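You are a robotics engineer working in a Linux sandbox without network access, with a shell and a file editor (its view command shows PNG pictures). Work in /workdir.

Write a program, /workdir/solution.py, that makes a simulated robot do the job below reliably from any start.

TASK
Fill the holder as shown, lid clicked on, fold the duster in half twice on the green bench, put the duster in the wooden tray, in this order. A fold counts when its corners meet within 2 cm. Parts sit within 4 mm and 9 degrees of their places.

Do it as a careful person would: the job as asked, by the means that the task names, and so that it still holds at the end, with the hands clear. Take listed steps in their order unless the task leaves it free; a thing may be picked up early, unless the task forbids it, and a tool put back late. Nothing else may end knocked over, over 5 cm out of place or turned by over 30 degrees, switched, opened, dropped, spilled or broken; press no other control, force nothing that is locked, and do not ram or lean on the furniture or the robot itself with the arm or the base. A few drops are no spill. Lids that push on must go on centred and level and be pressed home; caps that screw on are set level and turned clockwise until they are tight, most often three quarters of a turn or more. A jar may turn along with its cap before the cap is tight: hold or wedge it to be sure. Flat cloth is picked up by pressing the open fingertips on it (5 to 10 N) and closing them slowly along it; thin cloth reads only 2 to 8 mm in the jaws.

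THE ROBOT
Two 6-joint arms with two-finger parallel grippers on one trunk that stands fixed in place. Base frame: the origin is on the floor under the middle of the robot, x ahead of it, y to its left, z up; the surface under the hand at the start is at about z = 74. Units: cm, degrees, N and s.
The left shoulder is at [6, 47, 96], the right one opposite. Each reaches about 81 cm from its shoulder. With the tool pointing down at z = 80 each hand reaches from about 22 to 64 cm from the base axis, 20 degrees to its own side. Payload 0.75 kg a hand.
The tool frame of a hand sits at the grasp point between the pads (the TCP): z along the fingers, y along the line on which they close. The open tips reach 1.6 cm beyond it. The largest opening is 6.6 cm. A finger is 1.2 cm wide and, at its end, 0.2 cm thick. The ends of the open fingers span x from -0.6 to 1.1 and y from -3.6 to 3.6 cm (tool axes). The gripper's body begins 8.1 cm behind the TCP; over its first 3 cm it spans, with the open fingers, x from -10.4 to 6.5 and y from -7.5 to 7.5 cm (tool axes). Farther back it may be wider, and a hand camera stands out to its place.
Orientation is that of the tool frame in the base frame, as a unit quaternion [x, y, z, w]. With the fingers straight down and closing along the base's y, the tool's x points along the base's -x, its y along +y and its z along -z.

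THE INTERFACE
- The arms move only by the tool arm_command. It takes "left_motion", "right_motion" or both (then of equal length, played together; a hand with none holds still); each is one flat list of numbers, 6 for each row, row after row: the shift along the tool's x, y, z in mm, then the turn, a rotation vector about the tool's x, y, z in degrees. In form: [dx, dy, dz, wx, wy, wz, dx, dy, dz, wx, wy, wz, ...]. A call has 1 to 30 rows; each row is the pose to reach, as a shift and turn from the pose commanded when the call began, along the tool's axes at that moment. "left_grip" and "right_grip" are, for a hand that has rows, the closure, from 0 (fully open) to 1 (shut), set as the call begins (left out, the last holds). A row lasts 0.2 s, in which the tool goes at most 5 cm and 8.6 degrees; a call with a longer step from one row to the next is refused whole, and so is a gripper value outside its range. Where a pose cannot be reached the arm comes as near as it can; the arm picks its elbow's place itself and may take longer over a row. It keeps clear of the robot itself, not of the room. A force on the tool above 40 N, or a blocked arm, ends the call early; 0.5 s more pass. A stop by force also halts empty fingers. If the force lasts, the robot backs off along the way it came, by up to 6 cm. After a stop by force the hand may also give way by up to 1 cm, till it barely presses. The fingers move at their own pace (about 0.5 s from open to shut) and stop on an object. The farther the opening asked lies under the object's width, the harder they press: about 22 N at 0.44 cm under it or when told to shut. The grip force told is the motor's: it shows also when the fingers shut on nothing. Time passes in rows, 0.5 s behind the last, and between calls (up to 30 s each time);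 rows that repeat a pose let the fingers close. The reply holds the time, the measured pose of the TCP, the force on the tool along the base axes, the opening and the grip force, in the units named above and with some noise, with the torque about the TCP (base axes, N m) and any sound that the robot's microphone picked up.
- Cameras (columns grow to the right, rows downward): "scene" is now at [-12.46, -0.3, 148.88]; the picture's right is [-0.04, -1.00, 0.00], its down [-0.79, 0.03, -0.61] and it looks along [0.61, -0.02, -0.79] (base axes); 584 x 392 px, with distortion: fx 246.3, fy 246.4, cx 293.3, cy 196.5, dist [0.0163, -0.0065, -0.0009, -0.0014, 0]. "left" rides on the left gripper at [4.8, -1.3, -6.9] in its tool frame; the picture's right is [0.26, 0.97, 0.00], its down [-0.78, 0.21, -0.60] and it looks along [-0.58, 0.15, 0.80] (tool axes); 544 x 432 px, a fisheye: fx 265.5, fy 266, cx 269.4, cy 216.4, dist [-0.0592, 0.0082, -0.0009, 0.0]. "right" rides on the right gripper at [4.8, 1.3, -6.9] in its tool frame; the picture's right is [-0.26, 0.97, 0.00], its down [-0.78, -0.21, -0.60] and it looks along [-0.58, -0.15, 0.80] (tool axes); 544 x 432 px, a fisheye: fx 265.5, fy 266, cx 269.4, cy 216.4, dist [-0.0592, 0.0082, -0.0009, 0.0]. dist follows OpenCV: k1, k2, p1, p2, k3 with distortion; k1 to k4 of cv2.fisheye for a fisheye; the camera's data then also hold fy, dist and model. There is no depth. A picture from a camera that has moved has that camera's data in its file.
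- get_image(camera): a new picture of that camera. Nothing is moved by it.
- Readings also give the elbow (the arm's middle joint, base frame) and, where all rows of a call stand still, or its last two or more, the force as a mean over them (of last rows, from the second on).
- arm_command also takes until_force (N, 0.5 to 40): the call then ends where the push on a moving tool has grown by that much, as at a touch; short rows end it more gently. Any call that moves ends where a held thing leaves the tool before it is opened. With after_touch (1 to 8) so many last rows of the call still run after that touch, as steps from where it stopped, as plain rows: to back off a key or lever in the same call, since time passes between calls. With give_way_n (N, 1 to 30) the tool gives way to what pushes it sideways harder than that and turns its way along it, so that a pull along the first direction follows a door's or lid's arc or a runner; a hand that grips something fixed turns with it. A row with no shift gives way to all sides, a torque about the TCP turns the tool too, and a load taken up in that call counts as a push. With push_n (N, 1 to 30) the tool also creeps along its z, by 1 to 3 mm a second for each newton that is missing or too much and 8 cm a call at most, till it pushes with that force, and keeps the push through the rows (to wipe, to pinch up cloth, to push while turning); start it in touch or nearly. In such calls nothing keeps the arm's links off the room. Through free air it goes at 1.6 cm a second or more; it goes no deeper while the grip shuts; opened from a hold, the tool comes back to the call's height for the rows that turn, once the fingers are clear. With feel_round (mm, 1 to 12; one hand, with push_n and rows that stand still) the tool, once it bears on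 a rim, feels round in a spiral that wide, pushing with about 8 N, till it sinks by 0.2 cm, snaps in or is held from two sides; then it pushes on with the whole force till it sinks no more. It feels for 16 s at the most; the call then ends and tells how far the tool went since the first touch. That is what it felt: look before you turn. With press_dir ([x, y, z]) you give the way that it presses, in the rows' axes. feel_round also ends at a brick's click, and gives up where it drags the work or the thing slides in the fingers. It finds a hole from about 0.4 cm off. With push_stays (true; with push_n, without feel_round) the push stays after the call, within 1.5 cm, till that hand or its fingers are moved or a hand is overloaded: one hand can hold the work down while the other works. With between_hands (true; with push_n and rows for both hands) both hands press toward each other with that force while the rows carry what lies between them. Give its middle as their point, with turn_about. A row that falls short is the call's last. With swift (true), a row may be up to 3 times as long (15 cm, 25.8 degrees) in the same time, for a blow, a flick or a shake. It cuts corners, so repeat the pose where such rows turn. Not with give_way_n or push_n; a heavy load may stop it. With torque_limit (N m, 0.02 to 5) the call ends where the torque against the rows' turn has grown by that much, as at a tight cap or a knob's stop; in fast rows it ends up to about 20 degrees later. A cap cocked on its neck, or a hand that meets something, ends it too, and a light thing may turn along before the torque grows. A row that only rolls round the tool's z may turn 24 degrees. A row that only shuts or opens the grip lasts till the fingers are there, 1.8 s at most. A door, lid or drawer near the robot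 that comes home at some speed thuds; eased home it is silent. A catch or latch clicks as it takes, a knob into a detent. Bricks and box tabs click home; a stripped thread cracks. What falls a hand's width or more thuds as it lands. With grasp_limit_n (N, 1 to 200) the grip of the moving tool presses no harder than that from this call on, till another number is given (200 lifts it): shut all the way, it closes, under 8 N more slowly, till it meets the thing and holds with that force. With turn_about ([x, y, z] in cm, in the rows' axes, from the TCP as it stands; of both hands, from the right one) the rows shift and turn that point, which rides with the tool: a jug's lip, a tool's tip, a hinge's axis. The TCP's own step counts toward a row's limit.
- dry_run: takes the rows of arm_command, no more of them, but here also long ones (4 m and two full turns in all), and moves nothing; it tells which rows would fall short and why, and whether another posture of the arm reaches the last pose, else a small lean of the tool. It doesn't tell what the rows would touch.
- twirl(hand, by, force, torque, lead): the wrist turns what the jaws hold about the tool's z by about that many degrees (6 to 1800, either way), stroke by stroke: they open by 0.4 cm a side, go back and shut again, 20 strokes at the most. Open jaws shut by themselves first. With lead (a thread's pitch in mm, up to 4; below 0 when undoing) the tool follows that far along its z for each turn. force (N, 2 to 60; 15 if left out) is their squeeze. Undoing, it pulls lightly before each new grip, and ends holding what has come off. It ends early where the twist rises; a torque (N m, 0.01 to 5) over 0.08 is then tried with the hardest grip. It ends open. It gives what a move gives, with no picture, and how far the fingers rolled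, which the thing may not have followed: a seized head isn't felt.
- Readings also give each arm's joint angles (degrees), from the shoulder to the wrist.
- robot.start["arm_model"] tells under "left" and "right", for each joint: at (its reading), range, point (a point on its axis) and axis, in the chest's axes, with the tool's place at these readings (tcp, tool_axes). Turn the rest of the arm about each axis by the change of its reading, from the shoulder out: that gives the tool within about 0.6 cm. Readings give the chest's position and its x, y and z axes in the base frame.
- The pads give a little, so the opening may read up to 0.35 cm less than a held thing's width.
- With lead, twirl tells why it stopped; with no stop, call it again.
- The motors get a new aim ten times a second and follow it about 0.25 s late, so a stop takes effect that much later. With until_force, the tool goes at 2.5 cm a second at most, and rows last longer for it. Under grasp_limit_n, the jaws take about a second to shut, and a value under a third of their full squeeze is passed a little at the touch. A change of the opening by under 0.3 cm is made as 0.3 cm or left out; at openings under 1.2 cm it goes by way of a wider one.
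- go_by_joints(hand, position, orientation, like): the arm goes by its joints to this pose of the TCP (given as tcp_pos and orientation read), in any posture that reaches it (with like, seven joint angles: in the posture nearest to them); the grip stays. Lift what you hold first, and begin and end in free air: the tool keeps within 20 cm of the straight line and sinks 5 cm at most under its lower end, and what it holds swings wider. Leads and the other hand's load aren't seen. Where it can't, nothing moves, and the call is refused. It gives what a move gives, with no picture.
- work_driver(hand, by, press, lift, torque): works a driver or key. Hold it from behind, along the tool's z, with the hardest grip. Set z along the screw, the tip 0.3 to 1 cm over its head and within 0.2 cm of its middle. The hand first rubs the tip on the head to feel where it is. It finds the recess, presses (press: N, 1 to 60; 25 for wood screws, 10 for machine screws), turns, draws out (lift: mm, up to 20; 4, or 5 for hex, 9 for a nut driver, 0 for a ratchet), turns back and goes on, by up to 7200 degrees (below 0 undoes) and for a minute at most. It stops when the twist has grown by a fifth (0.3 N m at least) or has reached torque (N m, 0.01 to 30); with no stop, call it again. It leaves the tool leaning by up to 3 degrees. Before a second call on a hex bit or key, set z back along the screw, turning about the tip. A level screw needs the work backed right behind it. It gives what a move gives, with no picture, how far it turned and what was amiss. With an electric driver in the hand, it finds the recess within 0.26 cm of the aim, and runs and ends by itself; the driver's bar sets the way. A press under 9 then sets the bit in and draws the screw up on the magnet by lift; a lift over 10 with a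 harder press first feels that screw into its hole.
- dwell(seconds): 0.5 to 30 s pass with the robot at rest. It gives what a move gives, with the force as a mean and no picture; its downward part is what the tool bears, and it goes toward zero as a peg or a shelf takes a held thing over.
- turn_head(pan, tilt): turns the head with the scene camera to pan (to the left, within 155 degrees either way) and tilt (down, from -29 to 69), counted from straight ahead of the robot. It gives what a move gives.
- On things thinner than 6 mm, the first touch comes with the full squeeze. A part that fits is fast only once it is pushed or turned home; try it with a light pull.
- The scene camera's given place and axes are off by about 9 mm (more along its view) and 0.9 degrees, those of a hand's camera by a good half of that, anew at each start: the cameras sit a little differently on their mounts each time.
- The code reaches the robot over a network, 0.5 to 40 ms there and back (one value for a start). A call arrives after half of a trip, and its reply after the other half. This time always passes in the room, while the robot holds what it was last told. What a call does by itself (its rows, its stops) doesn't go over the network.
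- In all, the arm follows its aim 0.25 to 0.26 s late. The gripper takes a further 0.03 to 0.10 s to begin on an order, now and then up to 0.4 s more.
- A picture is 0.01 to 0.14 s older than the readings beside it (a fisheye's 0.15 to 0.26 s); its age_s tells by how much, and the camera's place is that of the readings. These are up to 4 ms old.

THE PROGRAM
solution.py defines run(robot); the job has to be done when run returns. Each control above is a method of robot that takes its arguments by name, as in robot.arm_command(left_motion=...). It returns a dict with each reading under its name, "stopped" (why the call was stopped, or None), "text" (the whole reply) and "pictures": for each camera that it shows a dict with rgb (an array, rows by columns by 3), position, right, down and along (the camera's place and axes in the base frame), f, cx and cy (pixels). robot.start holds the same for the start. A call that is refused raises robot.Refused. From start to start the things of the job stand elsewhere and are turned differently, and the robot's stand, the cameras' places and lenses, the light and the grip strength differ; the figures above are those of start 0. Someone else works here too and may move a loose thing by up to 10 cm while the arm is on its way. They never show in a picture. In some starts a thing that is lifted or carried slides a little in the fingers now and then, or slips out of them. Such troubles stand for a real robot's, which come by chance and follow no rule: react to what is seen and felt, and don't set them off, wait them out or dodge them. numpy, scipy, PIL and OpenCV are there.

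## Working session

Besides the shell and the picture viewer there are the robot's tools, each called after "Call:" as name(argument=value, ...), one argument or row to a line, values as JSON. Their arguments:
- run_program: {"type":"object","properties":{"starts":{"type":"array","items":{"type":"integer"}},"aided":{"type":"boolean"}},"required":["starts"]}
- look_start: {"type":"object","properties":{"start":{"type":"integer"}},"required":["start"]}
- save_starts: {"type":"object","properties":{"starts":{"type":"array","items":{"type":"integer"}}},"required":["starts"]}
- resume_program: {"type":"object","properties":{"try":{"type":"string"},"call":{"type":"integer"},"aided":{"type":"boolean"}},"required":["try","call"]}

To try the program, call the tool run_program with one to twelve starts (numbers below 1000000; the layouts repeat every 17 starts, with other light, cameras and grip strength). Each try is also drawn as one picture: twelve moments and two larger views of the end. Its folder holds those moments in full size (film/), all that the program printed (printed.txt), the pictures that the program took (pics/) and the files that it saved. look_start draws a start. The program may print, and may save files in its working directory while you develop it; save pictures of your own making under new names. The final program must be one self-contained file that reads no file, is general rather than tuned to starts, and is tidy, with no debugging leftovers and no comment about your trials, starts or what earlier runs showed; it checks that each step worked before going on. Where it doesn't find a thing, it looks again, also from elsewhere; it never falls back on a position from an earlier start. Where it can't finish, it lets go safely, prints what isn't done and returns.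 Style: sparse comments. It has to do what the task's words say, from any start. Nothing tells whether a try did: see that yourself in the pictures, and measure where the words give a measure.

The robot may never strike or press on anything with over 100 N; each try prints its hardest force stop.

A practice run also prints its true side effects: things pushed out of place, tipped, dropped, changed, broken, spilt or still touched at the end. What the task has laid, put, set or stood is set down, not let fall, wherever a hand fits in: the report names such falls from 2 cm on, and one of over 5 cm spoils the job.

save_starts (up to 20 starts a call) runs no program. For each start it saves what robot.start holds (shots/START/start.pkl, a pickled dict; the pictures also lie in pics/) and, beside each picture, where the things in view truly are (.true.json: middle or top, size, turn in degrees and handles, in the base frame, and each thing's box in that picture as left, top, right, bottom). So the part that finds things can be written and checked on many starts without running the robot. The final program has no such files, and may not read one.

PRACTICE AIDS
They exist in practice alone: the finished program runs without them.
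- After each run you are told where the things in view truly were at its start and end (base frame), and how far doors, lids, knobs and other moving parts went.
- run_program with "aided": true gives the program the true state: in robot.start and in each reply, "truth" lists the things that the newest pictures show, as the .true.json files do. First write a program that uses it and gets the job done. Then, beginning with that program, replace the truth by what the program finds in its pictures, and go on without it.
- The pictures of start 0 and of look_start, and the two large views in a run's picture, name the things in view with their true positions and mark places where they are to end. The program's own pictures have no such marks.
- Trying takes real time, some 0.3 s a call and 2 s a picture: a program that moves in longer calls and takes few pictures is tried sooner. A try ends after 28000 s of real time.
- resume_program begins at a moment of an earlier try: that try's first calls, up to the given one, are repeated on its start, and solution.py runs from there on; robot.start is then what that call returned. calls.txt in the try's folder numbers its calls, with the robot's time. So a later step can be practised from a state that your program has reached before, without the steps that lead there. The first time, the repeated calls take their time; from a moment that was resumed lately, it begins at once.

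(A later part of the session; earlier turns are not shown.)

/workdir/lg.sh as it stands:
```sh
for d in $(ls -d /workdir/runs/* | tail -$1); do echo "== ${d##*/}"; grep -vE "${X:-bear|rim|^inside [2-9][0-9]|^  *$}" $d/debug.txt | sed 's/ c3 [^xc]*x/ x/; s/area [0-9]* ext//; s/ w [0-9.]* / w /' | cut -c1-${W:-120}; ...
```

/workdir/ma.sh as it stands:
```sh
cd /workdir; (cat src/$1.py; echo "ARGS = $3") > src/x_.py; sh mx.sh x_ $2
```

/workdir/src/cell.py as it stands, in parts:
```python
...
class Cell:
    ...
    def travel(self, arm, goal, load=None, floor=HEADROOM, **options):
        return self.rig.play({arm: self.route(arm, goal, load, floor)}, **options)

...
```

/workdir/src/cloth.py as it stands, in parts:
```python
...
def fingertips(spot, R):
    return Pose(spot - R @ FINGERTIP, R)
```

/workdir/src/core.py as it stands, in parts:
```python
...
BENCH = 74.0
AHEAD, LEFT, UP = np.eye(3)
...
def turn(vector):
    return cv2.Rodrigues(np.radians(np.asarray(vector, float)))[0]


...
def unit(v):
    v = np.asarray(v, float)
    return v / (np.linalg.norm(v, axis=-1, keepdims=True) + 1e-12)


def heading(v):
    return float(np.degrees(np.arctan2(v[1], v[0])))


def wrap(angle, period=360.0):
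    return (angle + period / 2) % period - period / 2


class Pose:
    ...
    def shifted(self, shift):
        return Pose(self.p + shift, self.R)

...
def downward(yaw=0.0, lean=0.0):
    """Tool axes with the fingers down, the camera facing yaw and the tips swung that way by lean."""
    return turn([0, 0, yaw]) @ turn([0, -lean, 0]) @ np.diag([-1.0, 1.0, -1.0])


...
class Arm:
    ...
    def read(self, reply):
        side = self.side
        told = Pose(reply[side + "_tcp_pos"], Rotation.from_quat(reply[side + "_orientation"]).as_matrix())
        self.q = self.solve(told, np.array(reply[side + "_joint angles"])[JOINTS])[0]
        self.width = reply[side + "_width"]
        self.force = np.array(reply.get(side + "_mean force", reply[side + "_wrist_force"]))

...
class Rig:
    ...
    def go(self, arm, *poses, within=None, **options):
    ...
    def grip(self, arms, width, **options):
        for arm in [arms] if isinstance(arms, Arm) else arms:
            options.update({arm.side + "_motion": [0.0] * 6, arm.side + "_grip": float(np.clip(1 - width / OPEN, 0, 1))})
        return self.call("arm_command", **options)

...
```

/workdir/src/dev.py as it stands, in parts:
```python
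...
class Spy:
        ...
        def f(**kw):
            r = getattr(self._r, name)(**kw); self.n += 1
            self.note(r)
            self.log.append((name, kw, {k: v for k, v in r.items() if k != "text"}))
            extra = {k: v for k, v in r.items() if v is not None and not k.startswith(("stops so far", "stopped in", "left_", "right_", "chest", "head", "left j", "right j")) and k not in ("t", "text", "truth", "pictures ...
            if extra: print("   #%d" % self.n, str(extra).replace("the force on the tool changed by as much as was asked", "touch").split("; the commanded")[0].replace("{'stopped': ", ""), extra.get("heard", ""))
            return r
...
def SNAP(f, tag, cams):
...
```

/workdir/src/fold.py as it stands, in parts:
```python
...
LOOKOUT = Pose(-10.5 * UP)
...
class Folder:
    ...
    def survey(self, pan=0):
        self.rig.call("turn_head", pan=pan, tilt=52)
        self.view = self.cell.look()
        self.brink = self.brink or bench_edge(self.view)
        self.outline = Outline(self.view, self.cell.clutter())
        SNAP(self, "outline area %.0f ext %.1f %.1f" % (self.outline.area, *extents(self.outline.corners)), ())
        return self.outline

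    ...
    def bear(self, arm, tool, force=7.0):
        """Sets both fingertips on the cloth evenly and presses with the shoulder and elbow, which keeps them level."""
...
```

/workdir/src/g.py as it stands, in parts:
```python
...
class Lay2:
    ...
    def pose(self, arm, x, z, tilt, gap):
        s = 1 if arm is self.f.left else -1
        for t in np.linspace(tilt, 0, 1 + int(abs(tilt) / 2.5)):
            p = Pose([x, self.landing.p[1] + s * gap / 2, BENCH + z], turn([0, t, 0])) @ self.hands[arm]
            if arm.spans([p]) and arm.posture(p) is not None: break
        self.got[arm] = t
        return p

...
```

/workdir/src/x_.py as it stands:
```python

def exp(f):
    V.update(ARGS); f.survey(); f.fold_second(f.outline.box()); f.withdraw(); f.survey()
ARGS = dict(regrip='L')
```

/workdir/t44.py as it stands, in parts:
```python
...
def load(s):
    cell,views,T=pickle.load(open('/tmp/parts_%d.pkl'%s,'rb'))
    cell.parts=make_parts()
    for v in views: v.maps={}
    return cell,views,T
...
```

```bash
cd /workdir && cat src/x1.py src/x2.py src/x3.py src/x.py mx.sh; sed -n 100,238p src/g.py | cut -c1-170; python -c "import mujoco" 2>&1 | tail -1
```

```text
def exp(f):
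    c = f.survey().corners
    f.tow(standing(*c.mean(0)[:2], 0)); f.withdraw(); f.survey(-25); f.cell.look(f.right)

def truth(f):
    d = f.cell.robot.truth['duster']; return np.array(d['own_corners']), np.array(d['centre'])

def stroke(f, floor, high, first, last, bend=0, wide=2.0):
    cell, rig, arm = f.cell, f.rig, f.right
    C, mid = truth(f); way = unit((C.mean(0) - mid) * (1, 1, 0)); corner = C[1] * (1, 1, 0) + floor * UP
    start = corner - first * way; way = turn([0, 0, bend]) @ way
    R = downward(wrap(heading(way), 180), 0)
    at = lambda s, z: fingertips(start + s * way + z * UP, R)
    rig.grip(arm, wide)
    cell.travel(arm, at(0, 4), floor=82)
    rig.go(arm, at(0, 1.0), step=1.0, within=0.12); rig.go(arm, at(0, high), step=0.3, pressing=True)
    SNAP(f, 'down %s %s' % (arm.force, arm.pose.p - at(0, high).p), ('right',))
    for s in np.arange(1.5, first - last + 0.1, 1.5):
        rig.go(arm, at(s, high), step=0.5, pressing=True)
        SNAP(f, 's %s %s' % (arm.force[2].round(1), (arm.pose.p - at(s, high).p).round(2)), ())
    rig.go(arm, arm.pose.shifted(9 * UP))
    SNAP(f, 'up', ('right',))

def exp(f):
    f.survey(-25)
    for h in (0.1, -0.15, -0.4): stroke(f, BENCH + Tray.floor, h, 8, 5)

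HIGHT, RELEASE = 7, True

def exp(f):
    cell, rig, L, R = f.cell, f.rig, f.left, f.right
    cell.look(); SNAP(f, 'laid', ())
    cr = crease_between(L.pose(FINGERTIP), R.pose(FINGERTIP)).at_height(BENCH)
    tip = R.pose(FINGERTIP)
    rig.grip(L, 3.3); rig.go(L, L.pose.shifted(4 * UP), L.pose.shifted(10 * UP + 7 * LEFT)); cell.park(L)
    SNAP(f, 'left off', ('right',))
    low = R.pose.shifted(1.2 * cr.R[:, 0] + (BENCH + 1.0 - tip[2]) * UP)
    rig.go(R, low, step=1.0, within=0.2)
    SNAP(f, 'low', ('right',))
    if RELEASE:
        rig.grip(R, 5.0); rig.go(R, low.shifted(5 * UP)); rig.call('dwell', seconds=1)
        SNAP(f, 'open', ('right',))
        rig.go(R, low.shifted(-0.4 * UP), step=1.0, within=0.2)
        SNAP(f, 'down', ('right',))
        rig.grip(R, 0, grasp_limit_n=30)
        SNAP(f, 'gripped', ('right',))
    spot = np.array([7.8, -6.2, 0])
    packet = standing(*(R.pose(FINGERTIP) - cr.R @ spot)[:2], heading(cr.R[:, 0]))
    frames, tool = f.plan_tow(packet, spot, (-90,), HIGHT)
    for a, b in ((1, 10), (10, 18), (18, 26)):
        rig.go(R, *[frame @ tool for frame in frames[a:b]], step=2.0)
        SNAP(f, 'tow %s' % (R.pose(FINGERTIP) - BENCH * UP).round(0), ('right',))
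    rig.grip(R, 2.4); f.withdraw(); f.survey(-25)
    print('inside', np.abs(cell.tray.pose.inverse()(f.outline.corners)[:, :2]).max(), heading(frames[-1].R[:, 0]))


def run(robot):
    spy = Spy(robot); t0 = time.time()
    try:
        cell = load_state(spy)
        f = Folder(cell); f.side = 34.3
        exp(f)
    except Trouble as e:
        print("TROUBLE", e)
    finally:
        spy.save()
cd /workdir/src; cat core.py vision.py survey.py cell.py fill.py cloth.py fold.py main.py dev.py x.py $1.py | sed "s/^STATE = ''/STATE = '$2'/" > ../solution.py; cd ..; python -c "import solution"
    rig.grip(arm, 0, grasp_limit_n=30)
    P(f, 'shut', ('right',))
    local = packet.inverse()(spot)
    frames, _ = f.plan_tow(packet, local)
    held = packet.inverse() @ tool.shifted(-lift * UP)
    for a, b in ((1, 8), (8, 14), (14, 20), (20, 26)):
        rig.go(arm, *[frame @ held for frame in frames[a:b]], step=2.0)
        P(f, 'tow %s' % (arm.pose.p - BENCH * UP).round(0), ('right',))
    rig.grip(arm, 2.4)
    rig.go(arm, arm.pose.shifted(10 * UP))
    P(f, 'end', ('right',))


def H(f, tag, cams=('scene',)):
    spy = f.cell.robot
    for c in cams: spy.get_image(camera=c)
    d = spy.truth['duster']; C = np.array(d['own_corners']); D = np.linalg.norm(C[:, None] - C, axis=2); Q = C - C[3]
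    S = lambda v: ' '.join('%.1f' % a for a in v); print(spy.n, tag, 'c3', S(C[3]), 'x', S(Q[:3, 0]), 'y', S(Q[:3, 1]), *(('z', S(Q[:3, 2])) if np.abs(Q[:, 2]).max() > 0.


def regrip(f, arm, goal, wide=4.5, rise=2.0):
    rig = f.rig
    rig.grip(arm, wide)
    rig.go(arm, arm.pose.shifted(rise * UP), goal.shifted(rise * UP), goal, step=1.0, within=0.15)
    f.cell.look(arm)
    rig.grip(arm, 0, grasp_limit_n=30)


def second(lab, far_inset=2.3, near_in=1.5, lift=0.3, far_down=0, low=0.3):
    global INSET
    f = Folder(lab.cell); f.side = 34.3; rig = f.rig; L, R = f.arms
    corners = f.survey()
    f.horn, landing, hands = f.plan_second(corners[:2], corners[2:]); f.heeled = L
    INSET = far_inset
    spots = [hands[arm](FINGERTIP) for arm in f.arms]
    f.hover({arm: hands[arm] @ LOOKOUT for arm in f.arms})
    inwards = [unit(spots[1] - spots[0]), unit(spots[0] - spots[1])]
    tools = {arm: f.aim_at(arm, hands[arm], *row) for arm, *row in zip(f.arms, [corners[:2], corners[2:]], inwards, (2.0, 6.5))}
    rig.together({arm: [tool @ Pose(-2.5 * UP)] for arm, tool in tools.items()})
    for arm in f.arms: f.bear(arm, tools[arm])
    rig.grip(f.arms, 0, grasp_limit_n=30)
    H(f, 'pinched', ('left', 'right'))
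    rig.together({arm: [tool.shifted(lift * UP)] for arm, tool in tools.items()})
    if near_in:
        tools[L] = tools[L].shifted(near_in * inwards[0] + low * UP)
        regrip(f, L, tools[L])
        tools[R] = tools[R].shifted(lift * UP)
    if far_down:
        tools[R] = tools[R].shifted(-far_down * UP)
        regrip(f, R, tools[R], 3.5, 0.3)
    H(f, 'regripped', ('left', 'right'))
    crease = crease_between(*(tool(FINGERTIP) for tool in tools.values()))
    hands = {arm: crease.inverse() @ tool.at_height(tool.p[2] - min(t(FINGERTIP)[2] for t in tools.values()) + BENCH) for arm, tool in tools.items()}
    frames = f.stations(crease, landing)
    carry = lambda frames: rig.together({arm: [frame @ hands[arm] for frame in frames] for arm in f.arms})
    carry([crease.shifted((3 + lift) * UP)]); H(f, 'up', ('left', 'right'))
    carry(frames[1:-5]); H(f, 'hanging')
    carry(frames[-5:]); H(f, 'laid')
    rig.grip(f.arms, 3.3); f.withdraw(); H(f, 'released')
    return f


class Tilt:
    def __init__(self, lab):
        self.lab = lab; self.f = f = Folder(lab.cell); f.side = 34.3
        self.arms = lab.L, lab.R
        tips = [a.pose(FINGERTIP) for a in self.arms]
        self.y = np.mean(tips, 0)[1]; self.half = np.linalg.norm(tips[0] - tips[1]) / 2
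        self.R = [a.pose.R for a in self.arms]
        self.E = lab.cell.holder.pose.p[0] - 31

    def poses(self, x, z, tl=0, tr=0, dy=0, yaw=0, roll=0):
        fr = Pose([x, self.y + dy, BENCH + z], turn([0, 0, yaw]) @ turn([roll, 0, 0]))
        return [fr @ fingertips(np.array([0, s * self.half, 0]), turn([0, t, 0]) @ R) for s, t, R in zip((1, -1), (tl, tr), self.R)]

    def to(self, *pts, tag=None, cams=('scene',)):
        P = [self.poses(*p) for p in pts]
        self.lab.rig.together({a: [p[i] for p in P] for i, a in enumerate(self.arms)})
        if tag: H(self.f, tag, cams)

    def edge(self, X, tl=0, tr=0, h=4):
        x0 = self.E - 2.5
        self.to((x0, 18, 0, 0), *[(x0 + (X - x0) * t, 10.15 - (10.15 - h) * t ** 1.8, tl * min(1, 0.3 + t * 1.5), tr * min(1, 0.3 + t * 1.5)) for t in np.linspace(0, 1, 5

    def ramp(self, X, tl=0, tr=0, h=4, x0=26):
        self.to((x0, 19, 0, 0), *[(x0 + (X - x0) * t, 16 - (16 - h) * t ** 1.8, tl * min(1, 0.3 + t * 1.5), tr * min(1, 0.3 + t * 1.5)) for t in np.linspace(0, 1, 5)], ta

    def lift(self, X):
        self.to((X - 2, 10), (X - 8, 19), (21.5, 19), tag='hanging')


def from_pinch(lab):
    f = Folder(lab.cell); f.side = 34.3; f.brink = max(lab.cell.holder.pose.p[0] - 31, 21.75)
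    L, R = f.arms
    tools = {a: a.pose.shifted((BENCH - a.pose(FINGERTIP)[2]) * UP) for a in f.arms}
    return f, tools, unit(tools[R](FINGERTIP) - tools[L](FINGERTIP))


def finish(f, tools, tl=25, tr=20, gap=0):
    crease = crease_between(*(t(FINGERTIP) for t in tools.values()))
    hands = {a: crease.inverse() @ t for a, t in tools.items()}
    landing = standing(28.5 if f.brink < 26 else 35, -5)
    frames = f.stations(crease, landing)
    f.rig.together({a: [fr @ Pose(s * gap / 2 * LEFT) @ hands[a] for fr in frames[1:-5]] for a, s in zip(f.arms, (1, -1))})
    H(f, 'hanging', ('left', 'right', 'scene'))
    y = Lay2(f, hands, landing); y.lay(tl, tr, gap)
    f.rig.grip(f.arms, 3.3); y.to([(y.X + 1, 8, 0, 0, gap)]); f.withdraw(); H(f, 'released')


class Lay2:
    def __init__(self, f, hands, landing):
        self.f, self.hands, self.landing = f, hands, landing
        self.X = landing.p[0] + 13.15

    def pose(self, arm, x, z, tilt, gap):
        s = 1 if arm is self.f.left else -1
        for t in np.linspace(tilt, 0, 1 + int(abs(tilt) / 2.5)):
            p = Pose([x, self.landing.p[1] + s * gap / 2, BENCH + z], turn([0, t, 0])) @ self.hands[arm]
            if arm.spans([p]) and arm.posture(p) is not None: break
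        self.got[arm] = t
        return p

    def to(self, pts, tag=None, cams=('scene',)):
        self.got = {}
        self.f.rig.together({arm: [self.pose(arm, p[0], p[1], p[2 + i], p[4]) for p in pts] for i, arm in enumerate(self.f.arms)})
        if tag: H(self.f, '%s %d/%d' % (tag, *self.got.values()), cams)

    def lay(self, tl, tr, gap, edge=True, early=1.0):
        f, X = self.f, self.X
        if edge and f.brink > 23:
            x0 = f.brink - 2.5
            self.to([(x0, 18, 0, 0, gap)] + [(x0 + (X - x0) * t, 10.15 - 6.15 * t ** 1.8, tl * min(1, 0.3 + t * 1.5), tr * min(1, 0.3 + t * 1.5), gap) for t in np.linspac
        else:
            x0 = 23 if f.brink < 23 else f.brink + 1.5
            X = max(X, x0 + 17)
            self.to([(x0, 19, 45, 45, gap)] + [(x0 + (X - x0) * t, 16 - 12 * t ** 1.8, 45 + (tl - 45) * t, 45 + (tr - 45) * t, gap) for t in np.linspace(0, 1, 7)], 'ramp'

    def lift(self, gap):
        self.to([(self.X - 2, 10, 0, 0, gap), (self.X - 8, 19, 0, 0, gap), (21.5, 19, 0, 0, gap)], 'hanging', ('left', 'right', 'scene'))
```

```bash
cd /workdir && cat t53.py pk.py show.py; python t53.py left pinched 093_13 093_14 093_3 093_4 093_8 093_9; ls runs/093_start13/pics | head -50
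```

```text
import cv2, numpy as np, pickle, sys, re
o=[]
cam=sys.argv[1]; tag=sys.argv[2]
for r in sys.argv[3:]:
    a,b=r.split('_'); d='runs/%s_start%s'%(a,b)
    T=open(d+'/debug.txt').read().split('\n')
    ns=[int(l.split()[0]) for l in T if ' %s '%tag in l]
    n=ns[1] if tag=='pinched' and len(ns)>1 else ns[0]
    res=[l for l in T if 'outline' in l and 'ALL' in l]
    L=pickle.load(open(d+'/log.pkl','rb'))['log']
    for k in range(n-1,0,-1):
        P=L[k][2].get('pictures',{})
        if cam in P: break
    im=np.ascontiguousarray(P[cam]['rgb'][0:300,70:480,::-1]); im=cv2.resize(im,None,fx=.9,fy=.9)
    cv2.putText(im,r+' '+(re.sub('.* x ','',res[0]) if res else ''),(3,14),0,.42,(255,0,0),1); o.append(im)
o+=[o[0]*0]*(-len(o)%4)
cv2.imwrite('pics/a.png',np.vstack([np.hstack(o[i:i+4]) for i in range(0,len(o),4)]))
import cv2, numpy as np, glob, sys
fs=sorted(glob.glob('runs/%s*/pics/*%s.png'%(sys.argv[1], sys.argv[2])))
a,b=map(int,sys.argv[3].split('-')); n=int(sys.argv[4]) if len(sys.argv)>4 else 3
ims=[cv2.imread(n_) for n_ in fs[a:b+1]]
t=[cv2.resize(i[10:290,110:450],None,fx=1.3,fy=1.3) for i in ims]
t+=[t[0]*0]*(-len(t)%n)
cv2.imwrite('pics/a.png', np.vstack([np.hstack(t[i:i+n]) for i in range(0,len(t),n)]))
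import sys,pickle,cv2,numpy as np
# show.py rundir cols scale n1 n2 ...  (call numbers of get_image; ranges a-b; optional camera filter cam=left)
d=sys.argv[1];cols=int(sys.argv[2]);sc=float(sys.argv[3]);L=pickle.load(open(d+'/log.pkl','rb'))['log']
ns=[];cam=None
for a in sys.argv[4:]:
    if a.startswith('cam='): cam=a[4:].split(',')
    elif '-' in a: x,y=a.split('-');ns+=range(int(x),min(int(y),len(L))+1)
    else: ns.append(int(a))
o=[]
for n in ns:
    for c,p in L[n-1][2].get('pictures',{}).items():
        if cam and c not in cam: continue
        im=p['rgb'][:,:,::-1]
        if c=='scene': im=cv2.resize(im[80:296,130:402],None,fx=2,fy=2,interpolation=2)
        im=cv2.resize(im,None,fx=sc,fy=sc,interpolation=3 if sc<1 else 2);cv2.putText(im,f'{n} {c}',(3,14),0,.5,(255,255,0),1);o.append(im)
while len(o)%cols:o.append(o[0]*0)
cv2.imwrite('pics/a.png',np.vstack([np.hstack(o[i:i+cols]) for i in range(0,len(o),cols)]))
000_left.json
000_left.png
000_right.json
000_right.png
000_scene.json
000_scene.png
005_scene.json
005_scene.png
012_left.json
012_left.png
013_right.json
013_right.png
015_scene.json
015_scene.png
025_scene.json
025_scene.png
030_scene.json
030_scene.png
041_scene.json
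041_scene.png
048_left.json
048_left.png
049_right.json
049_right.png
051_scene.json
051_scene.png
067_left.json
067_left.png
068_right.json
068_right.png
070_left.json
070_left.png
074_scene.json
074_scene.png
085_scene.json
085_scene.png
088_right.json
088_right.png
092_scene.json
092_scene.png
100_right.json
100_right.png
103_right.json
103_right.png
112_scene.json
112_scene.png
```

View /workdir/pics/a.png

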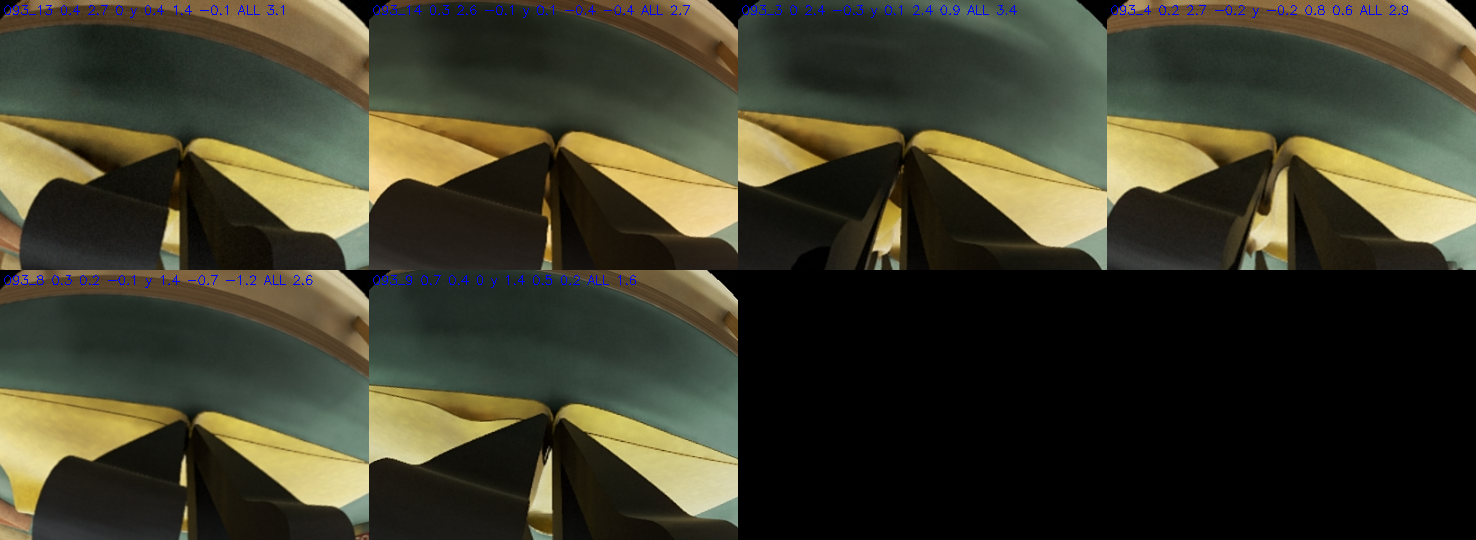

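```bash
cd /workdir && cat > t55.py <<'E'
import cv2, numpy as np, pickle, sys, re
# rows: look, pinched, lifted (left camera) for fold 2
o=[]
for r in sys.argv[1:]:
    a,b=r.split('_'); d='runs/%s_start%s'%(a,b)
    T=open(d+'/debug.txt').read().split('\n')
    n=[int(l.split()[0]) for l in T if ' pinched ' in l][1]
    res=[l for l in T if 'outline' in l and 'ALL' in l]
    L=pickle.load(open(d+'/log.pkl','rb'))['log']
    ks=[k for k in range(len(L)) if 'left' in L[k][2].get('pictures',{})]
    i=max(j for j,k in enumerate(ks) if k<n)
    for k in ks[i-1:i+2]:
        im=np.ascontiguousarray(L[k][2]['pictures']['left']['rgb'][90:330,30:510,::-1])
        im=np.clip(255*(im/255.)**0.6,0,255).astype(np.uint8)
        cv2.putText(im,r+' '+(re.sub('.* x ','',res[0]) if res else ''),(3,14),0,.42,(255,0,0),1); o.append(im)
cv2.imwrite('pics/a.png',np.vstack([np.hstack(o[i:i+3]) for i in range(0,len(o),3)]))
E
python t55.py 093_13 093_14 093_4 093_8 093_47; grep -hE "band|bear" runs/093_start{13,14,3,4,8,9,47}/debug.txt | grep -A1 band | grep -v '^--' | cut -c1-120
```

```text
  band [0.2  0.19] [1.16 1.45]
   bear 1 [ 0.06 -0.04  0.12] tilt -0.01 F [-0.01  0.32  7.17]
  band [0.14 0.1 ] [1.22 1.53]
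   bear 1 [-0.   -0.08  0.11] tilt -0.05 F [-0.24 -1.7   7.5 ]
  band [0.13 0.1 ] [0.94 1.24]
   bear 0 [ 0.06 -0.09  0.26] tilt -0.05 F [-1.23  1.06  7.39]
  band [0.21 0.14] [1.45 1.7 ]
   bear 0 [-0.14 -0.13  0.4 ] tilt 0.05 F [-1.88  2.49  9.16]
  band [0.17 0.2 ] [1.1  1.43]
   bear 0 [-0.14 -0.03  0.16] tilt 0.09 F [-0.35  0.37  6.34]
  band [0.12 0.1 ] [1.14 1.43]
   bear 0 [-0.04  0.07  0.19] tilt 0.14 F [-1.02  1.05  7.43]
  band [0.25 0.15] [1.26 1.54]
   bear 1 [-0.08 -0.1   0.21] tilt -0.11 F [ 0.04 -1.3   7.48]
```

View /workdir/pics/a.png

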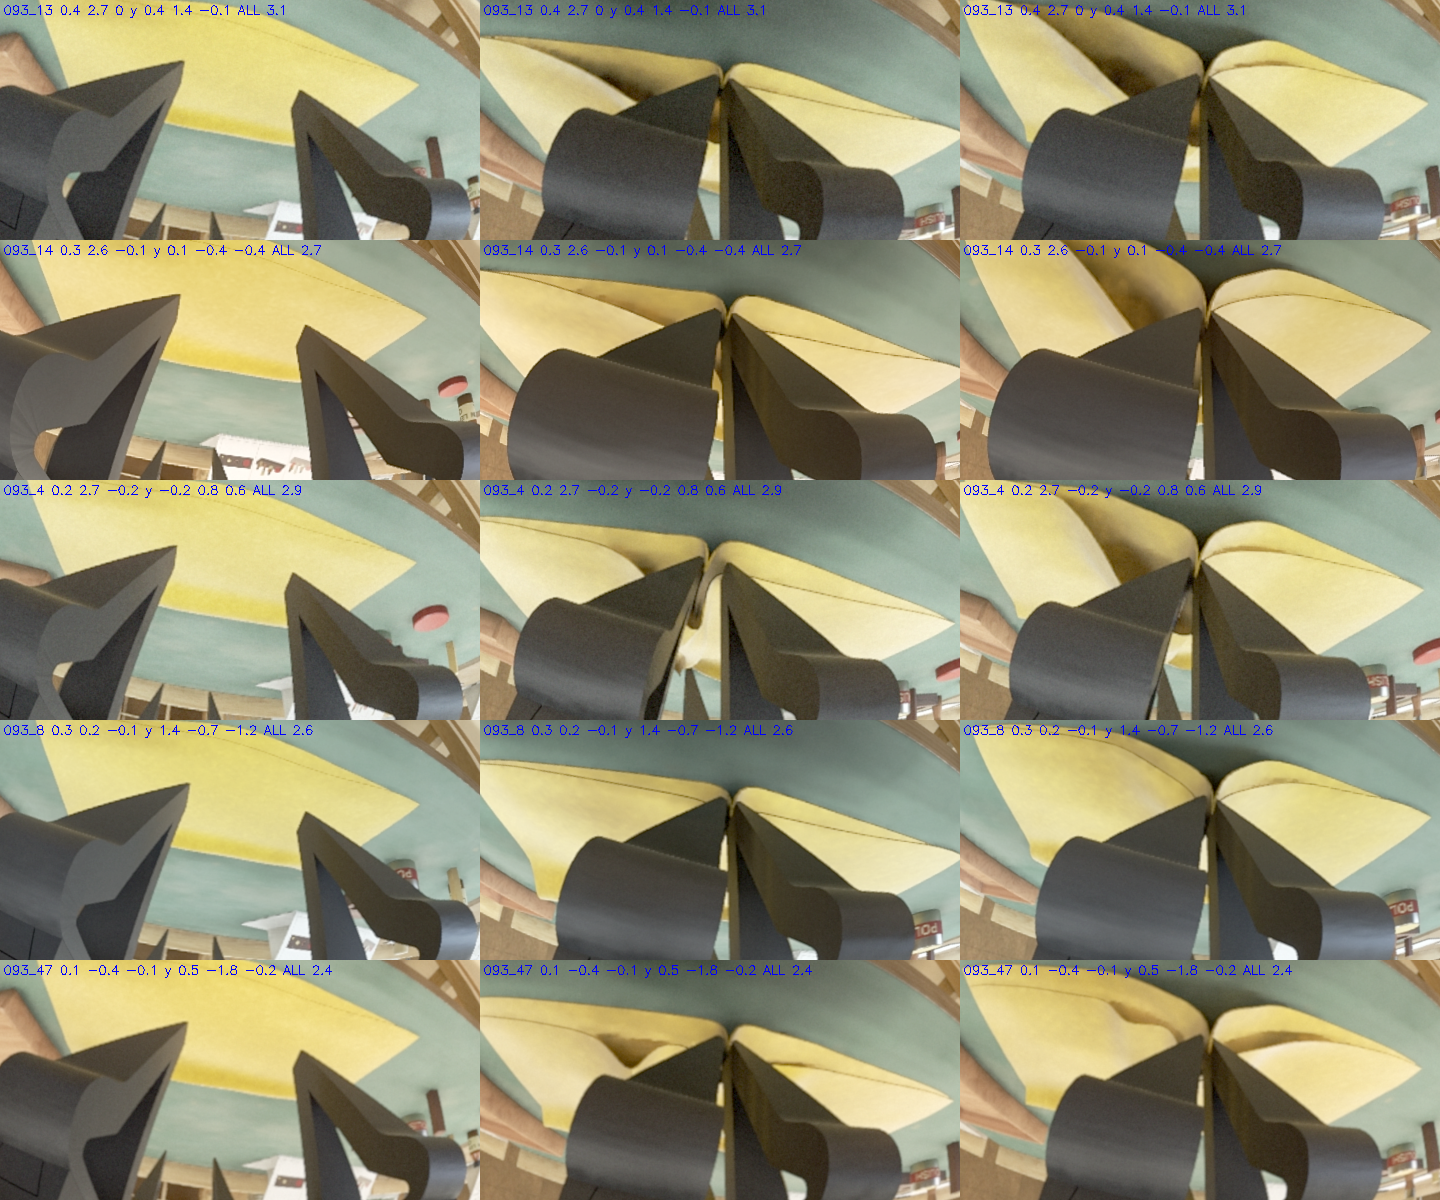

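```bash
cd /workdir && grep -E "outline" runs/093_start{13,47,8,34,3}/debug.txt | cut -c1-60 | awk 'NR%4==3'; cat > src/x7.py <<'E'

def truth(f):
    d = f.cell.robot.truth['duster']; return np.array(d['own_corners']), np.array(d['centre'])

def tug(f, wide=3.0, depth=3.2, force=5.0, lift=0.8, bend=0, over=0.0, arm='left'):
    cell, rig = f.cell, f.rig; arm = getattr(f, arm)
    C, mid = truth(f); way = turn([0, 0, bend]) @ unit((C.mean(0) - mid) * (1, 1, 0))
    miss = (C[[0, 2, 3]].max(0) / 2 + C[[0, 2, 3]].min(0) / 2 - C[1]) * (1, 1, 0); miss += over * unit(miss)
    spot = C[1] * (1, 1, 0) + (BENCH + 0.3) * UP - depth * unit((C.mean(0) - mid) * (1, 1, 0))
    tool = fingertips(spot, downward(wrap(heading(way), 180), 0))
    rig.grip(arm, wide)
    cell.travel(arm, tool @ LOOKOUT, floor=82); SNAP(f, 'look %s' % miss, (arm.side,))
    f.bear(arm, tool, force); SNAP(f, 'down', (arm.side,))
    rig.grip(arm, 0, grasp_limit_n=30); SNAP(f, 'pinched', (arm.side,))
    rig.go(arm, tool.shifted(lift * UP), step=0.5); SNAP(f, 'up', (arm.side,))
    rig.go(arm, tool.shifted(lift * UP + miss), tool.shifted(0.3 * UP + miss), step=0.5); SNAP(f, 'moved', (arm.side,))
    rig.grip(arm, wide)
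    rig.go(arm, arm.pose.shifted(3 * UP), tool @ LOOKOUT); SNAP(f, 'off', (arm.side,))

def exp(f):
    f.survey()
    for a in ARGS: tug(f, **a)
E
sh ma.sh x7 c13 "[{}]"
```

```text
runs/093_start13/debug.txt:67 outline area 310 ext 17.1 15.7
runs/093_start47/debug.txt:62 outline area 306 ext 16.6 17.2
runs/093_start8/debug.txt:66 outline area 315 ext 16.2 17.5 
runs/093_start34/debug.txt:69 outline area 313 ext 16.6 17.0
runs/093_start3/debug.txt:66 outline area 320 ext 18.5 15.3 
```

Call:
resume_program(
  try="093_start13",
  call=67,
  aided=true,
)

```text
start 13: the program ran to its end; ended at 162 s after 17 calls; force stops 0; side effects: none; picture: runs/094_start13/film.png
truly, at the start (base frame, cm): polish tin middle [45.0, 33.1, 76.1], turned -153.0 degrees; lemon oil bottle middle [44.9, 61.3, 78.7], turned 135.0 degrees; round wax brush middle [48.6, 40.9, 79.6], turned -35.0 degrees; pale filler stick middle [49.1, 54.9, 77.1], turned -142.0 degrees; dark filler stick middle [36.3, 27.8, 77.1], turned -67.0 degrees; red lid middle [33.7, 49.2, 74.6], turned 39.0 degrees; duster middle [43.5, 4.9, 74.0], its own corners [[26.9, 23.7, 74.1], [25.1, -10.6, 74.1], [59.2, -13.1, 74.1], [61.0, 21.2, 74.1]], 100% lying open; green bench top [65.0, 7.0, 74.0], turned -90.0 degrees; wooden tray top [48.6, -33.5, 74.5], turned -78.0 degrees; wooden tray middle [48.6, -33.5, 75.5], turned -78.0 degrees
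truly, at the end (base frame, cm): polish tin middle [45.0, 33.1, 76.1], turned -153.0 degrees; dark filler stick middle [36.3, 27.8, 77.1], turned -67.0 degrees; red lid middle [33.7, 49.2, 74.6], turned 39.0 degrees; duster middle [35.7, -7.7, 74.6], its own corners [[28.5, 1.2, 74.1], [30.7, 2.2, 74.1], [28.1, 0.7, 74.2], [28.0, 0.7, 74.1]], 26% lying open; green bench top [65.0, 7.0, 74.0], turned -90.0 degrees; wooden tray top [48.6, -33.5, 74.5], turned -78.0 degrees; wooden tray middle [48.6, -33.5, 75.5], turned -78.0 degrees
```

```bash
cd /workdir && X="zzz" sh lg.sh 1; python show.py runs/094_start13 3 0.8 1-30 cam=left
```

```text
== 094_start13
2 outline  17.4 15.4 x 0.4 2.7 0 y 0.4 1.4 -0.1 ALL 3.1
5 look [-2.5  -1.25 -0.  ] x 0.4 2.7 0 y 0.4 1.4 -0.1 ALL 3.1
   bear 0 [ 0.    0.08 -0.  ] tilt 0.16 F [ 0.14 -1.04  3.91]
8 down x 0.4 2.7 0 y 0.5 1.4 -0.1 ALL 3.1
10 pinched x 0.5 3.2 0.1 y 0.4 1.3 -0.1 ALL 3.5 w 3.27
12 up x 0.5 2.7 0.1 y 0.5 1.5 0 ALL 3.1
14 moved x 0.5 2.7 0.1 y 0.5 1.5 0 ALL 3.1
17 off x 0.5 2.7 0.1 y 0.5 1.5 0 ALL 3.1
```

View /workdir/pics/a.png

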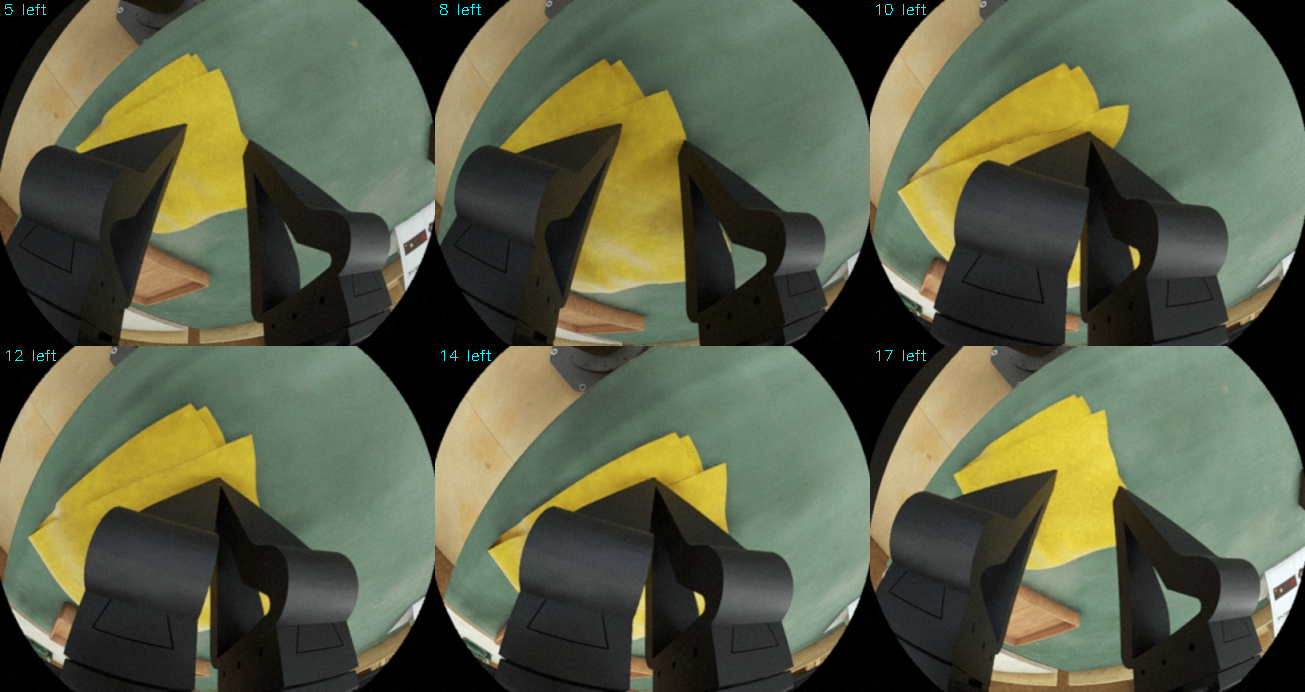

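```bash
cd /workdir && sh ma.sh x7 c13 "[dict(wide=4.0, depth=4.6, force=7, bend=0)]"
```

```text
(no output)
```

Call:
resume_program(
  try="093_start13",
  call=67,
  aided=true,
)

```text
start 13: the program ran to its end; ended at 174 s after 22 calls; force stops 0; side effects: none; picture: runs/095_start13/film.png
truly, at the start (base frame, cm): polish tin middle [45.0, 33.1, 76.1], turned -153.0 degrees; lemon oil bottle middle [44.9, 61.3, 78.7], turned 135.0 degrees; round wax brush middle [48.6, 40.9, 79.6], turned -35.0 degrees; pale filler stick middle [49.1, 54.9, 77.1], turned -142.0 degrees; dark filler stick middle [36.3, 27.8, 77.1], turned -67.0 degrees; red lid middle [33.7, 49.2, 74.6], turned 39.0 degrees; duster middle [43.5, 4.9, 74.0], its own corners [[26.9, 23.7, 74.1], [25.1, -10.6, 74.1], [59.2, -13.1, 74.1], [61.0, 21.2, 74.1]], 100% lying open; green bench top [65.0, 7.0, 74.0], turned -90.0 degrees; wooden tray top [48.6, -33.5, 74.5], turned -78.0 degrees; wooden tray middle [48.6, -33.5, 75.5], turned -78.0 degrees
truly, at the end (base frame, cm): polish tin middle [45.0, 33.1, 76.1], turned -153.0 degrees; lemon oil bottle middle [44.9, 61.3, 78.7], turned 135.0 degrees; round wax brush middle [48.6, 40.9, 79.6], turned -35.0 degrees; dark filler stick middle [36.3, 27.8, 77.1], turned -67.0 degrees; red lid middle [33.7, 49.2, 74.6], turned 39.0 degrees; duster middle [35.1, -7.9, 74.6], its own corners [[28.0, 1.0, 74.1], [27.2, 0.2, 75.3], [27.5, 0.5, 74.2], [27.5, 0.5, 74.1]], 26% lying open; green bench top [65.0, 7.0, 74.0], turned -90.0 degrees; wooden tray top [48.6, -33.5, 74.5], turned -78.0 degrees; wooden tray middle [48.6, -33.5, 75.5], turned -78.0 degrees
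```

```bash
cd /workdir && X="zzz" sh lg.sh 1; python show.py runs/095_start13 3 0.8 1-30 cam=left
```

```text
== 095_start13
2 outline  17.4 15.4 x 0.4 2.7 0 y 0.4 1.4 -0.1 ALL 3.1
5 look [-2.5  -1.25 -0.  ] x 0.4 2.7 0 y 0.4 1.4 -0.1 ALL 3.1
   bear 1 [ 0.01  0.16 -0.03] tilt 0.04 F [ 0.28 -0.1   5.22]
13 down x 0.5 2.7 0 y 0.5 1.4 0 ALL 3.0
15 pinched x 0.4 3.2 0 y 0.4 0.3 0 z -0.1 2.3 0.1 ALL 4.0 w 3.27
17 up x 0.5 3.6 0.1 y 0.5 0.2 0.1 z 0 2.8 0.1 ALL 4.6
19 moved x 0.5 0.8 0.1 y 0.5 -1.1 0.1 z 0 2.9 0.1 ALL 3.3
22 off x 0.5 -0.3 0 y 0.5 -0.3 0 z 0 1.2 0.1 ALL 1.6
```

View /workdir/pics/a.png

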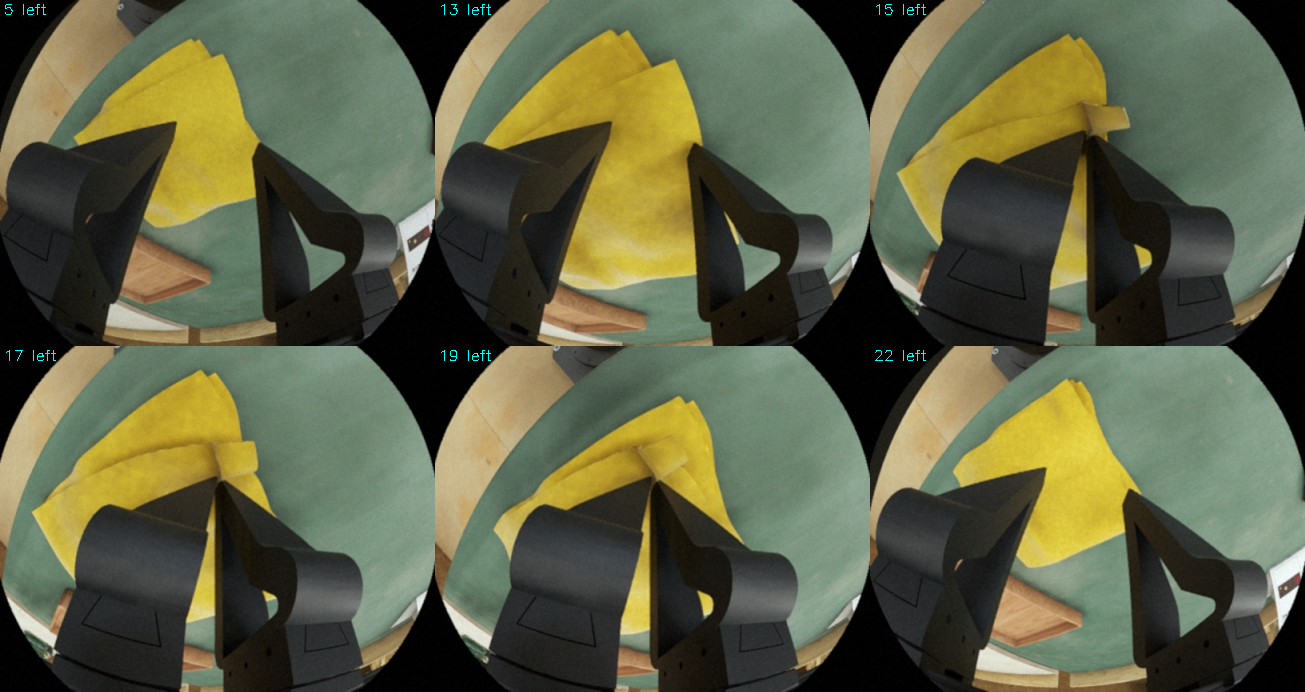

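```bash
cd /workdir && cat > src/x7.py <<'E'

def truth(f):
    d = f.cell.robot.truth['duster']; return np.array(d['own_corners']), np.array(d['centre'])

def tug(f, at=(3.3, -3.3), yaw=-45, wide=4.0, force=7.0, lift=0.8, move=None, arm='left', lean=0):
    cell, rig = f.cell, f.rig; arm = getattr(f, arm)
    C, mid = truth(f)
    miss = (C[[0, 2, 3]].max(0) / 2 + C[[0, 2, 3]].min(0) / 2 - C[1]) * (1, 1, 0) if move is None else np.r_[move, 0]
    spot = C[1] * (1, 1, 0) + np.r_[at, BENCH + 0.3]
    tool = fingertips(spot, downward(yaw, lean))
    rig.grip(arm, wide)
    cell.travel(arm, tool @ LOOKOUT, floor=82); SNAP(f, 'look %s' % miss, (arm.side,))
    f.bear(arm, tool, force)
    rig.grip(arm, 0, grasp_limit_n=30); SNAP(f, 'pinched %s' % arm.width, (arm.side,))
    rig.go(arm, tool.shifted(lift * UP), step=0.5)
    rig.go(arm, tool.shifted(lift * UP + miss), tool.shifted(miss - 0.2 * UP), step=0.5, pressing=True); SNAP(f, 'moved', (arm.side,))
    rig.grip(arm, wide + 0.5)
    rig.go(arm, arm.pose.shifted(3 * UP), tool @ LOOKOUT); SNAP(f, 'off', (arm.side,))

def exp(f):
    f.survey()
    for a in ARGS: tug(f, **a)
E
sh ma.sh x7 c8 "[dict(move=(0,2.0))]"
```

```text
(no output)
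```

Call:
resume_program(
  try="093_start8",
  call=66,
  aided=true,
)

```text
start 8: the program ran to its end; ended at 161 s after 17 calls; force stops 0; side effects: none; picture: runs/096_start8/film.png
truly, at the start (base frame, cm): polish tin middle [40.7, 20.7, 76.1], turned -104.0 degrees; lemon oil bottle middle [41.3, 39.5, 78.7], turned -97.0 degrees; round wax brush middle [49.6, 29.5, 79.6], turned 103.0 degrees; pale filler stick middle [37.8, 32.3, 77.1], turned 117.0 degrees; dark filler stick middle [56.9, 46.0, 77.1], turned -82.0 degrees; red lid middle [29.5, 40.2, 74.6], turned 76.0 degrees; duster middle [47.6, -4.9, 74.0], its own corners [[30.5, 13.4, 74.1], [29.7, -20.9, 74.1], [63.8, -22.4, 74.1], [64.6, 11.8, 74.1]], 100% lying open; green bench top [65.0, -3.0, 74.0], turned -90.0 degrees; wooden tray top [55.9, -43.3, 74.5], turned -63.0 degrees
truly, at the end (base frame, cm): polish tin middle [40.7, 20.7, 76.1], turned -104.0 degrees; round wax brush middle [49.6, 29.5, 79.6], turned 103.0 degrees; pale filler stick middle [37.8, 32.3, 77.1], turned 117.0 degrees; red lid middle [29.5, 40.2, 74.6], turned 76.0 degrees; duster middle [36.1, -5.8, 74.3], its own corners [[28.0, 3.2, 74.1], [28.5, 2.5, 74.2], [27.6, 0.9, 74.3], [27.7, 1.9, 74.2]], 26% lying open; wooden tray top [55.9, -43.3, 74.5], turned -63.0 degrees; wooden tray middle [55.9, -43.3, 75.5], turned -63.0 degrees
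```

```bash
cd /workdir && sh ma.sh x7 c8 "[dict(move=(0,2.0), at=(3,-14.3), yaw=-90)]"
```

```text
(no output)
```

Call:
resume_program(
  try="093_start8",
  call=66,
  aided=true,
)

```text
start 8: the program ran to its end; ended at 136 s after 3 calls; force stops 0; side effects: none; picture: runs/097_start8/film.png
truly, at the start (base frame, cm): polish tin middle [40.7, 20.7, 76.1], turned -104.0 degrees; lemon oil bottle middle [41.3, 39.5, 78.7], turned -97.0 degrees; round wax brush middle [49.6, 29.5, 79.6], turned 103.0 degrees; pale filler stick middle [37.8, 32.3, 77.1], turned 117.0 degrees; dark filler stick middle [56.9, 46.0, 77.1], turned -82.0 degrees; red lid middle [29.5, 40.2, 74.6], turned 76.0 degrees; duster middle [47.6, -4.9, 74.0], its own corners [[30.5, 13.4, 74.1], [29.7, -20.9, 74.1], [63.8, -22.4, 74.1], [64.6, 11.8, 74.1]], 100% lying open; green bench top [65.0, -3.0, 74.0], turned -90.0 degrees; wooden tray top [55.9, -43.3, 74.5], turned -63.0 degrees
truly, at the end (base frame, cm): polish tin middle [40.7, 20.7, 76.1], turned -104.0 degrees; lemon oil bottle middle [41.3, 39.5, 78.7], turned -97.0 degrees; round wax brush middle [49.6, 29.5, 79.6], turned 103.0 degrees; pale filler stick middle [37.8, 32.3, 77.1], turned 117.0 degrees; dark filler stick middle [56.9, 46.0, 77.1], turned -82.0 degrees; red lid middle [29.5, 40.2, 74.6], turned 76.0 degrees; duster middle [36.3, -6.2, 74.4], its own corners [[28.1, 3.1, 74.1], [28.0, 1.0, 74.4], [27.7, 0.5, 74.3], [27.8, 1.7, 74.2]], 28% lying open; green bench top [65.0, -3.0, 74.0], turned -90.0 degrees; wooden tray top [55.9, -43.3, 74.5], turned -63.0 degrees; wooden tray middle [55.9, -43.3, 75.5], turned -63.0 degrees
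TROUBLE the left hand has no clear way to [ 31.  -13.6  86.4]
```

```bash
cd /workdir && X="zzz" sh lg.sh 2; python show.py runs/096_start8 4 0.7 1-30 cam=left; cp pics/a.png pics/b.png; python show.py runs/097_start8 4 0.7 1-30 cam=left; python -c "
import cv2,numpy as np
cv2.imwrite('pics/a.png',np.vstack([cv2.imread('pics/b.png'),cv2.imread('pics/a.png')]))"
```

```text
== 096_start8
2 outline  16.6 17.3 x 0.3 0.2 -0.1 y 1.4 -0.7 -1.2 ALL 2.6
5 look [0. 2. 0.] x 0.3 0.2 -0.1 y 1.4 -0.7 -1.2 ALL 2.6
   bear 0 [ 0.16 -0.01 -0.03] tilt 0.07 F [-0.21 -0.27 10.3 ]
11 pinched 0.23 x 0.3 0.3 -0.1 y 1.3 -1.7 -1.2 z -0.1 1.5 0 ALL 3.4 w 3.27
14 moved x 0.3 1.4 0 y 1.3 0 -1.1 z -0.1 2.5 0.1 ALL 3.1
17 off x 0.3 0.8 -0.1 y 1.3 0.6 -1.0 ALL 2.3
== 097_start8
2 outline  16.4 17.2 x 0.3 0.2 -0.1 y 1.4 -0.7 -1.2 ALL 2.6
TROUBLE the left hand has no clear way to [ 31.  -13.6  86.4]Traceback (most recent call last):
  File "/workdir/show.py", line 17, in <module>
    cv2.imwrite('pics/a.png',np.vstack([np.hstack(o[i:i+cols]) for i in range(0,len(o),cols)]))
                             ~~~~~~~~~^^^^^^^^^^^^^^^^^^^^^^^^^^^^^^^^^^^^^^^^^^^^^^^^^^^^^^^^
    return _nx.concatenate(arrs, 0, dtype=dtype, casting=casting)
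           ~~~~~~~~~~~~~~~^^^^^^^^^^^^^^^^^^^^^^^^^^^^^^^^^^^^^^^
ValueError: need at least one array to concatenate
```

View /workdir/pics/a.png

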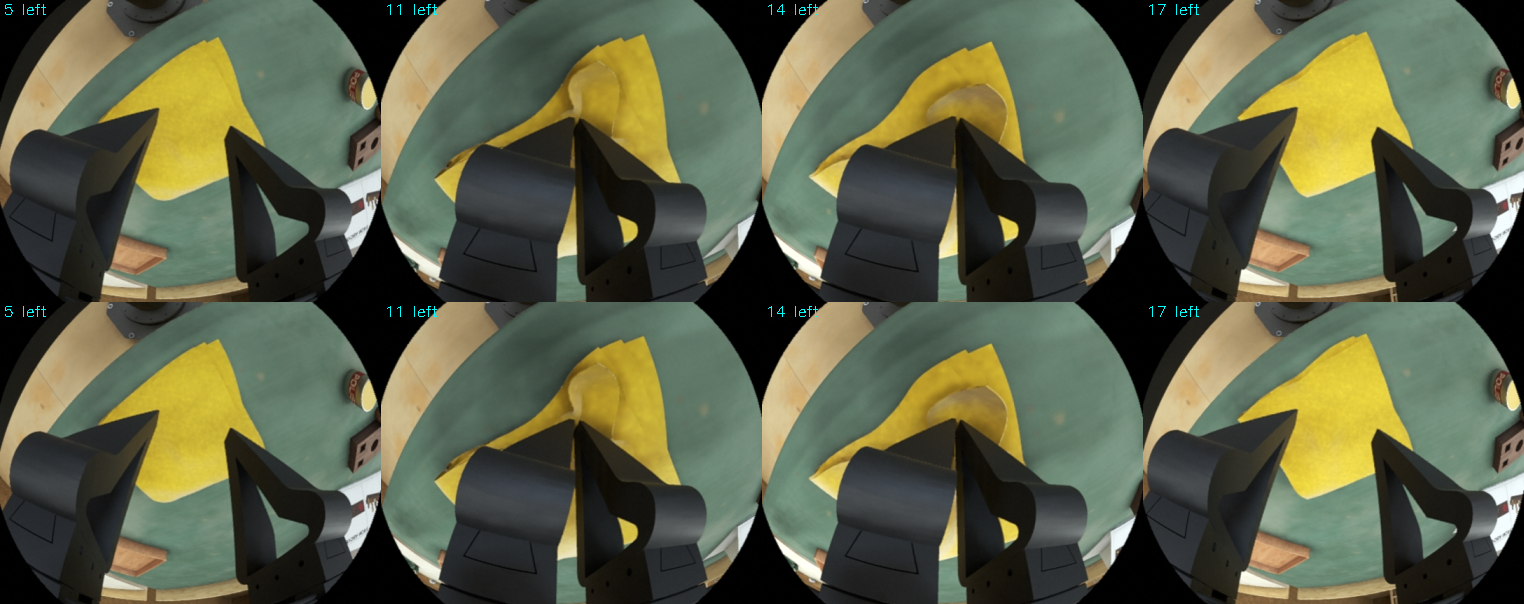

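```bash
cd /workdir && sh ma.sh x7 c8 "[dict(move=(0,2.0), at=(3.3,-15), yaw=90, arm='right', lift=0.3)]"
```

```text
(no output)
```

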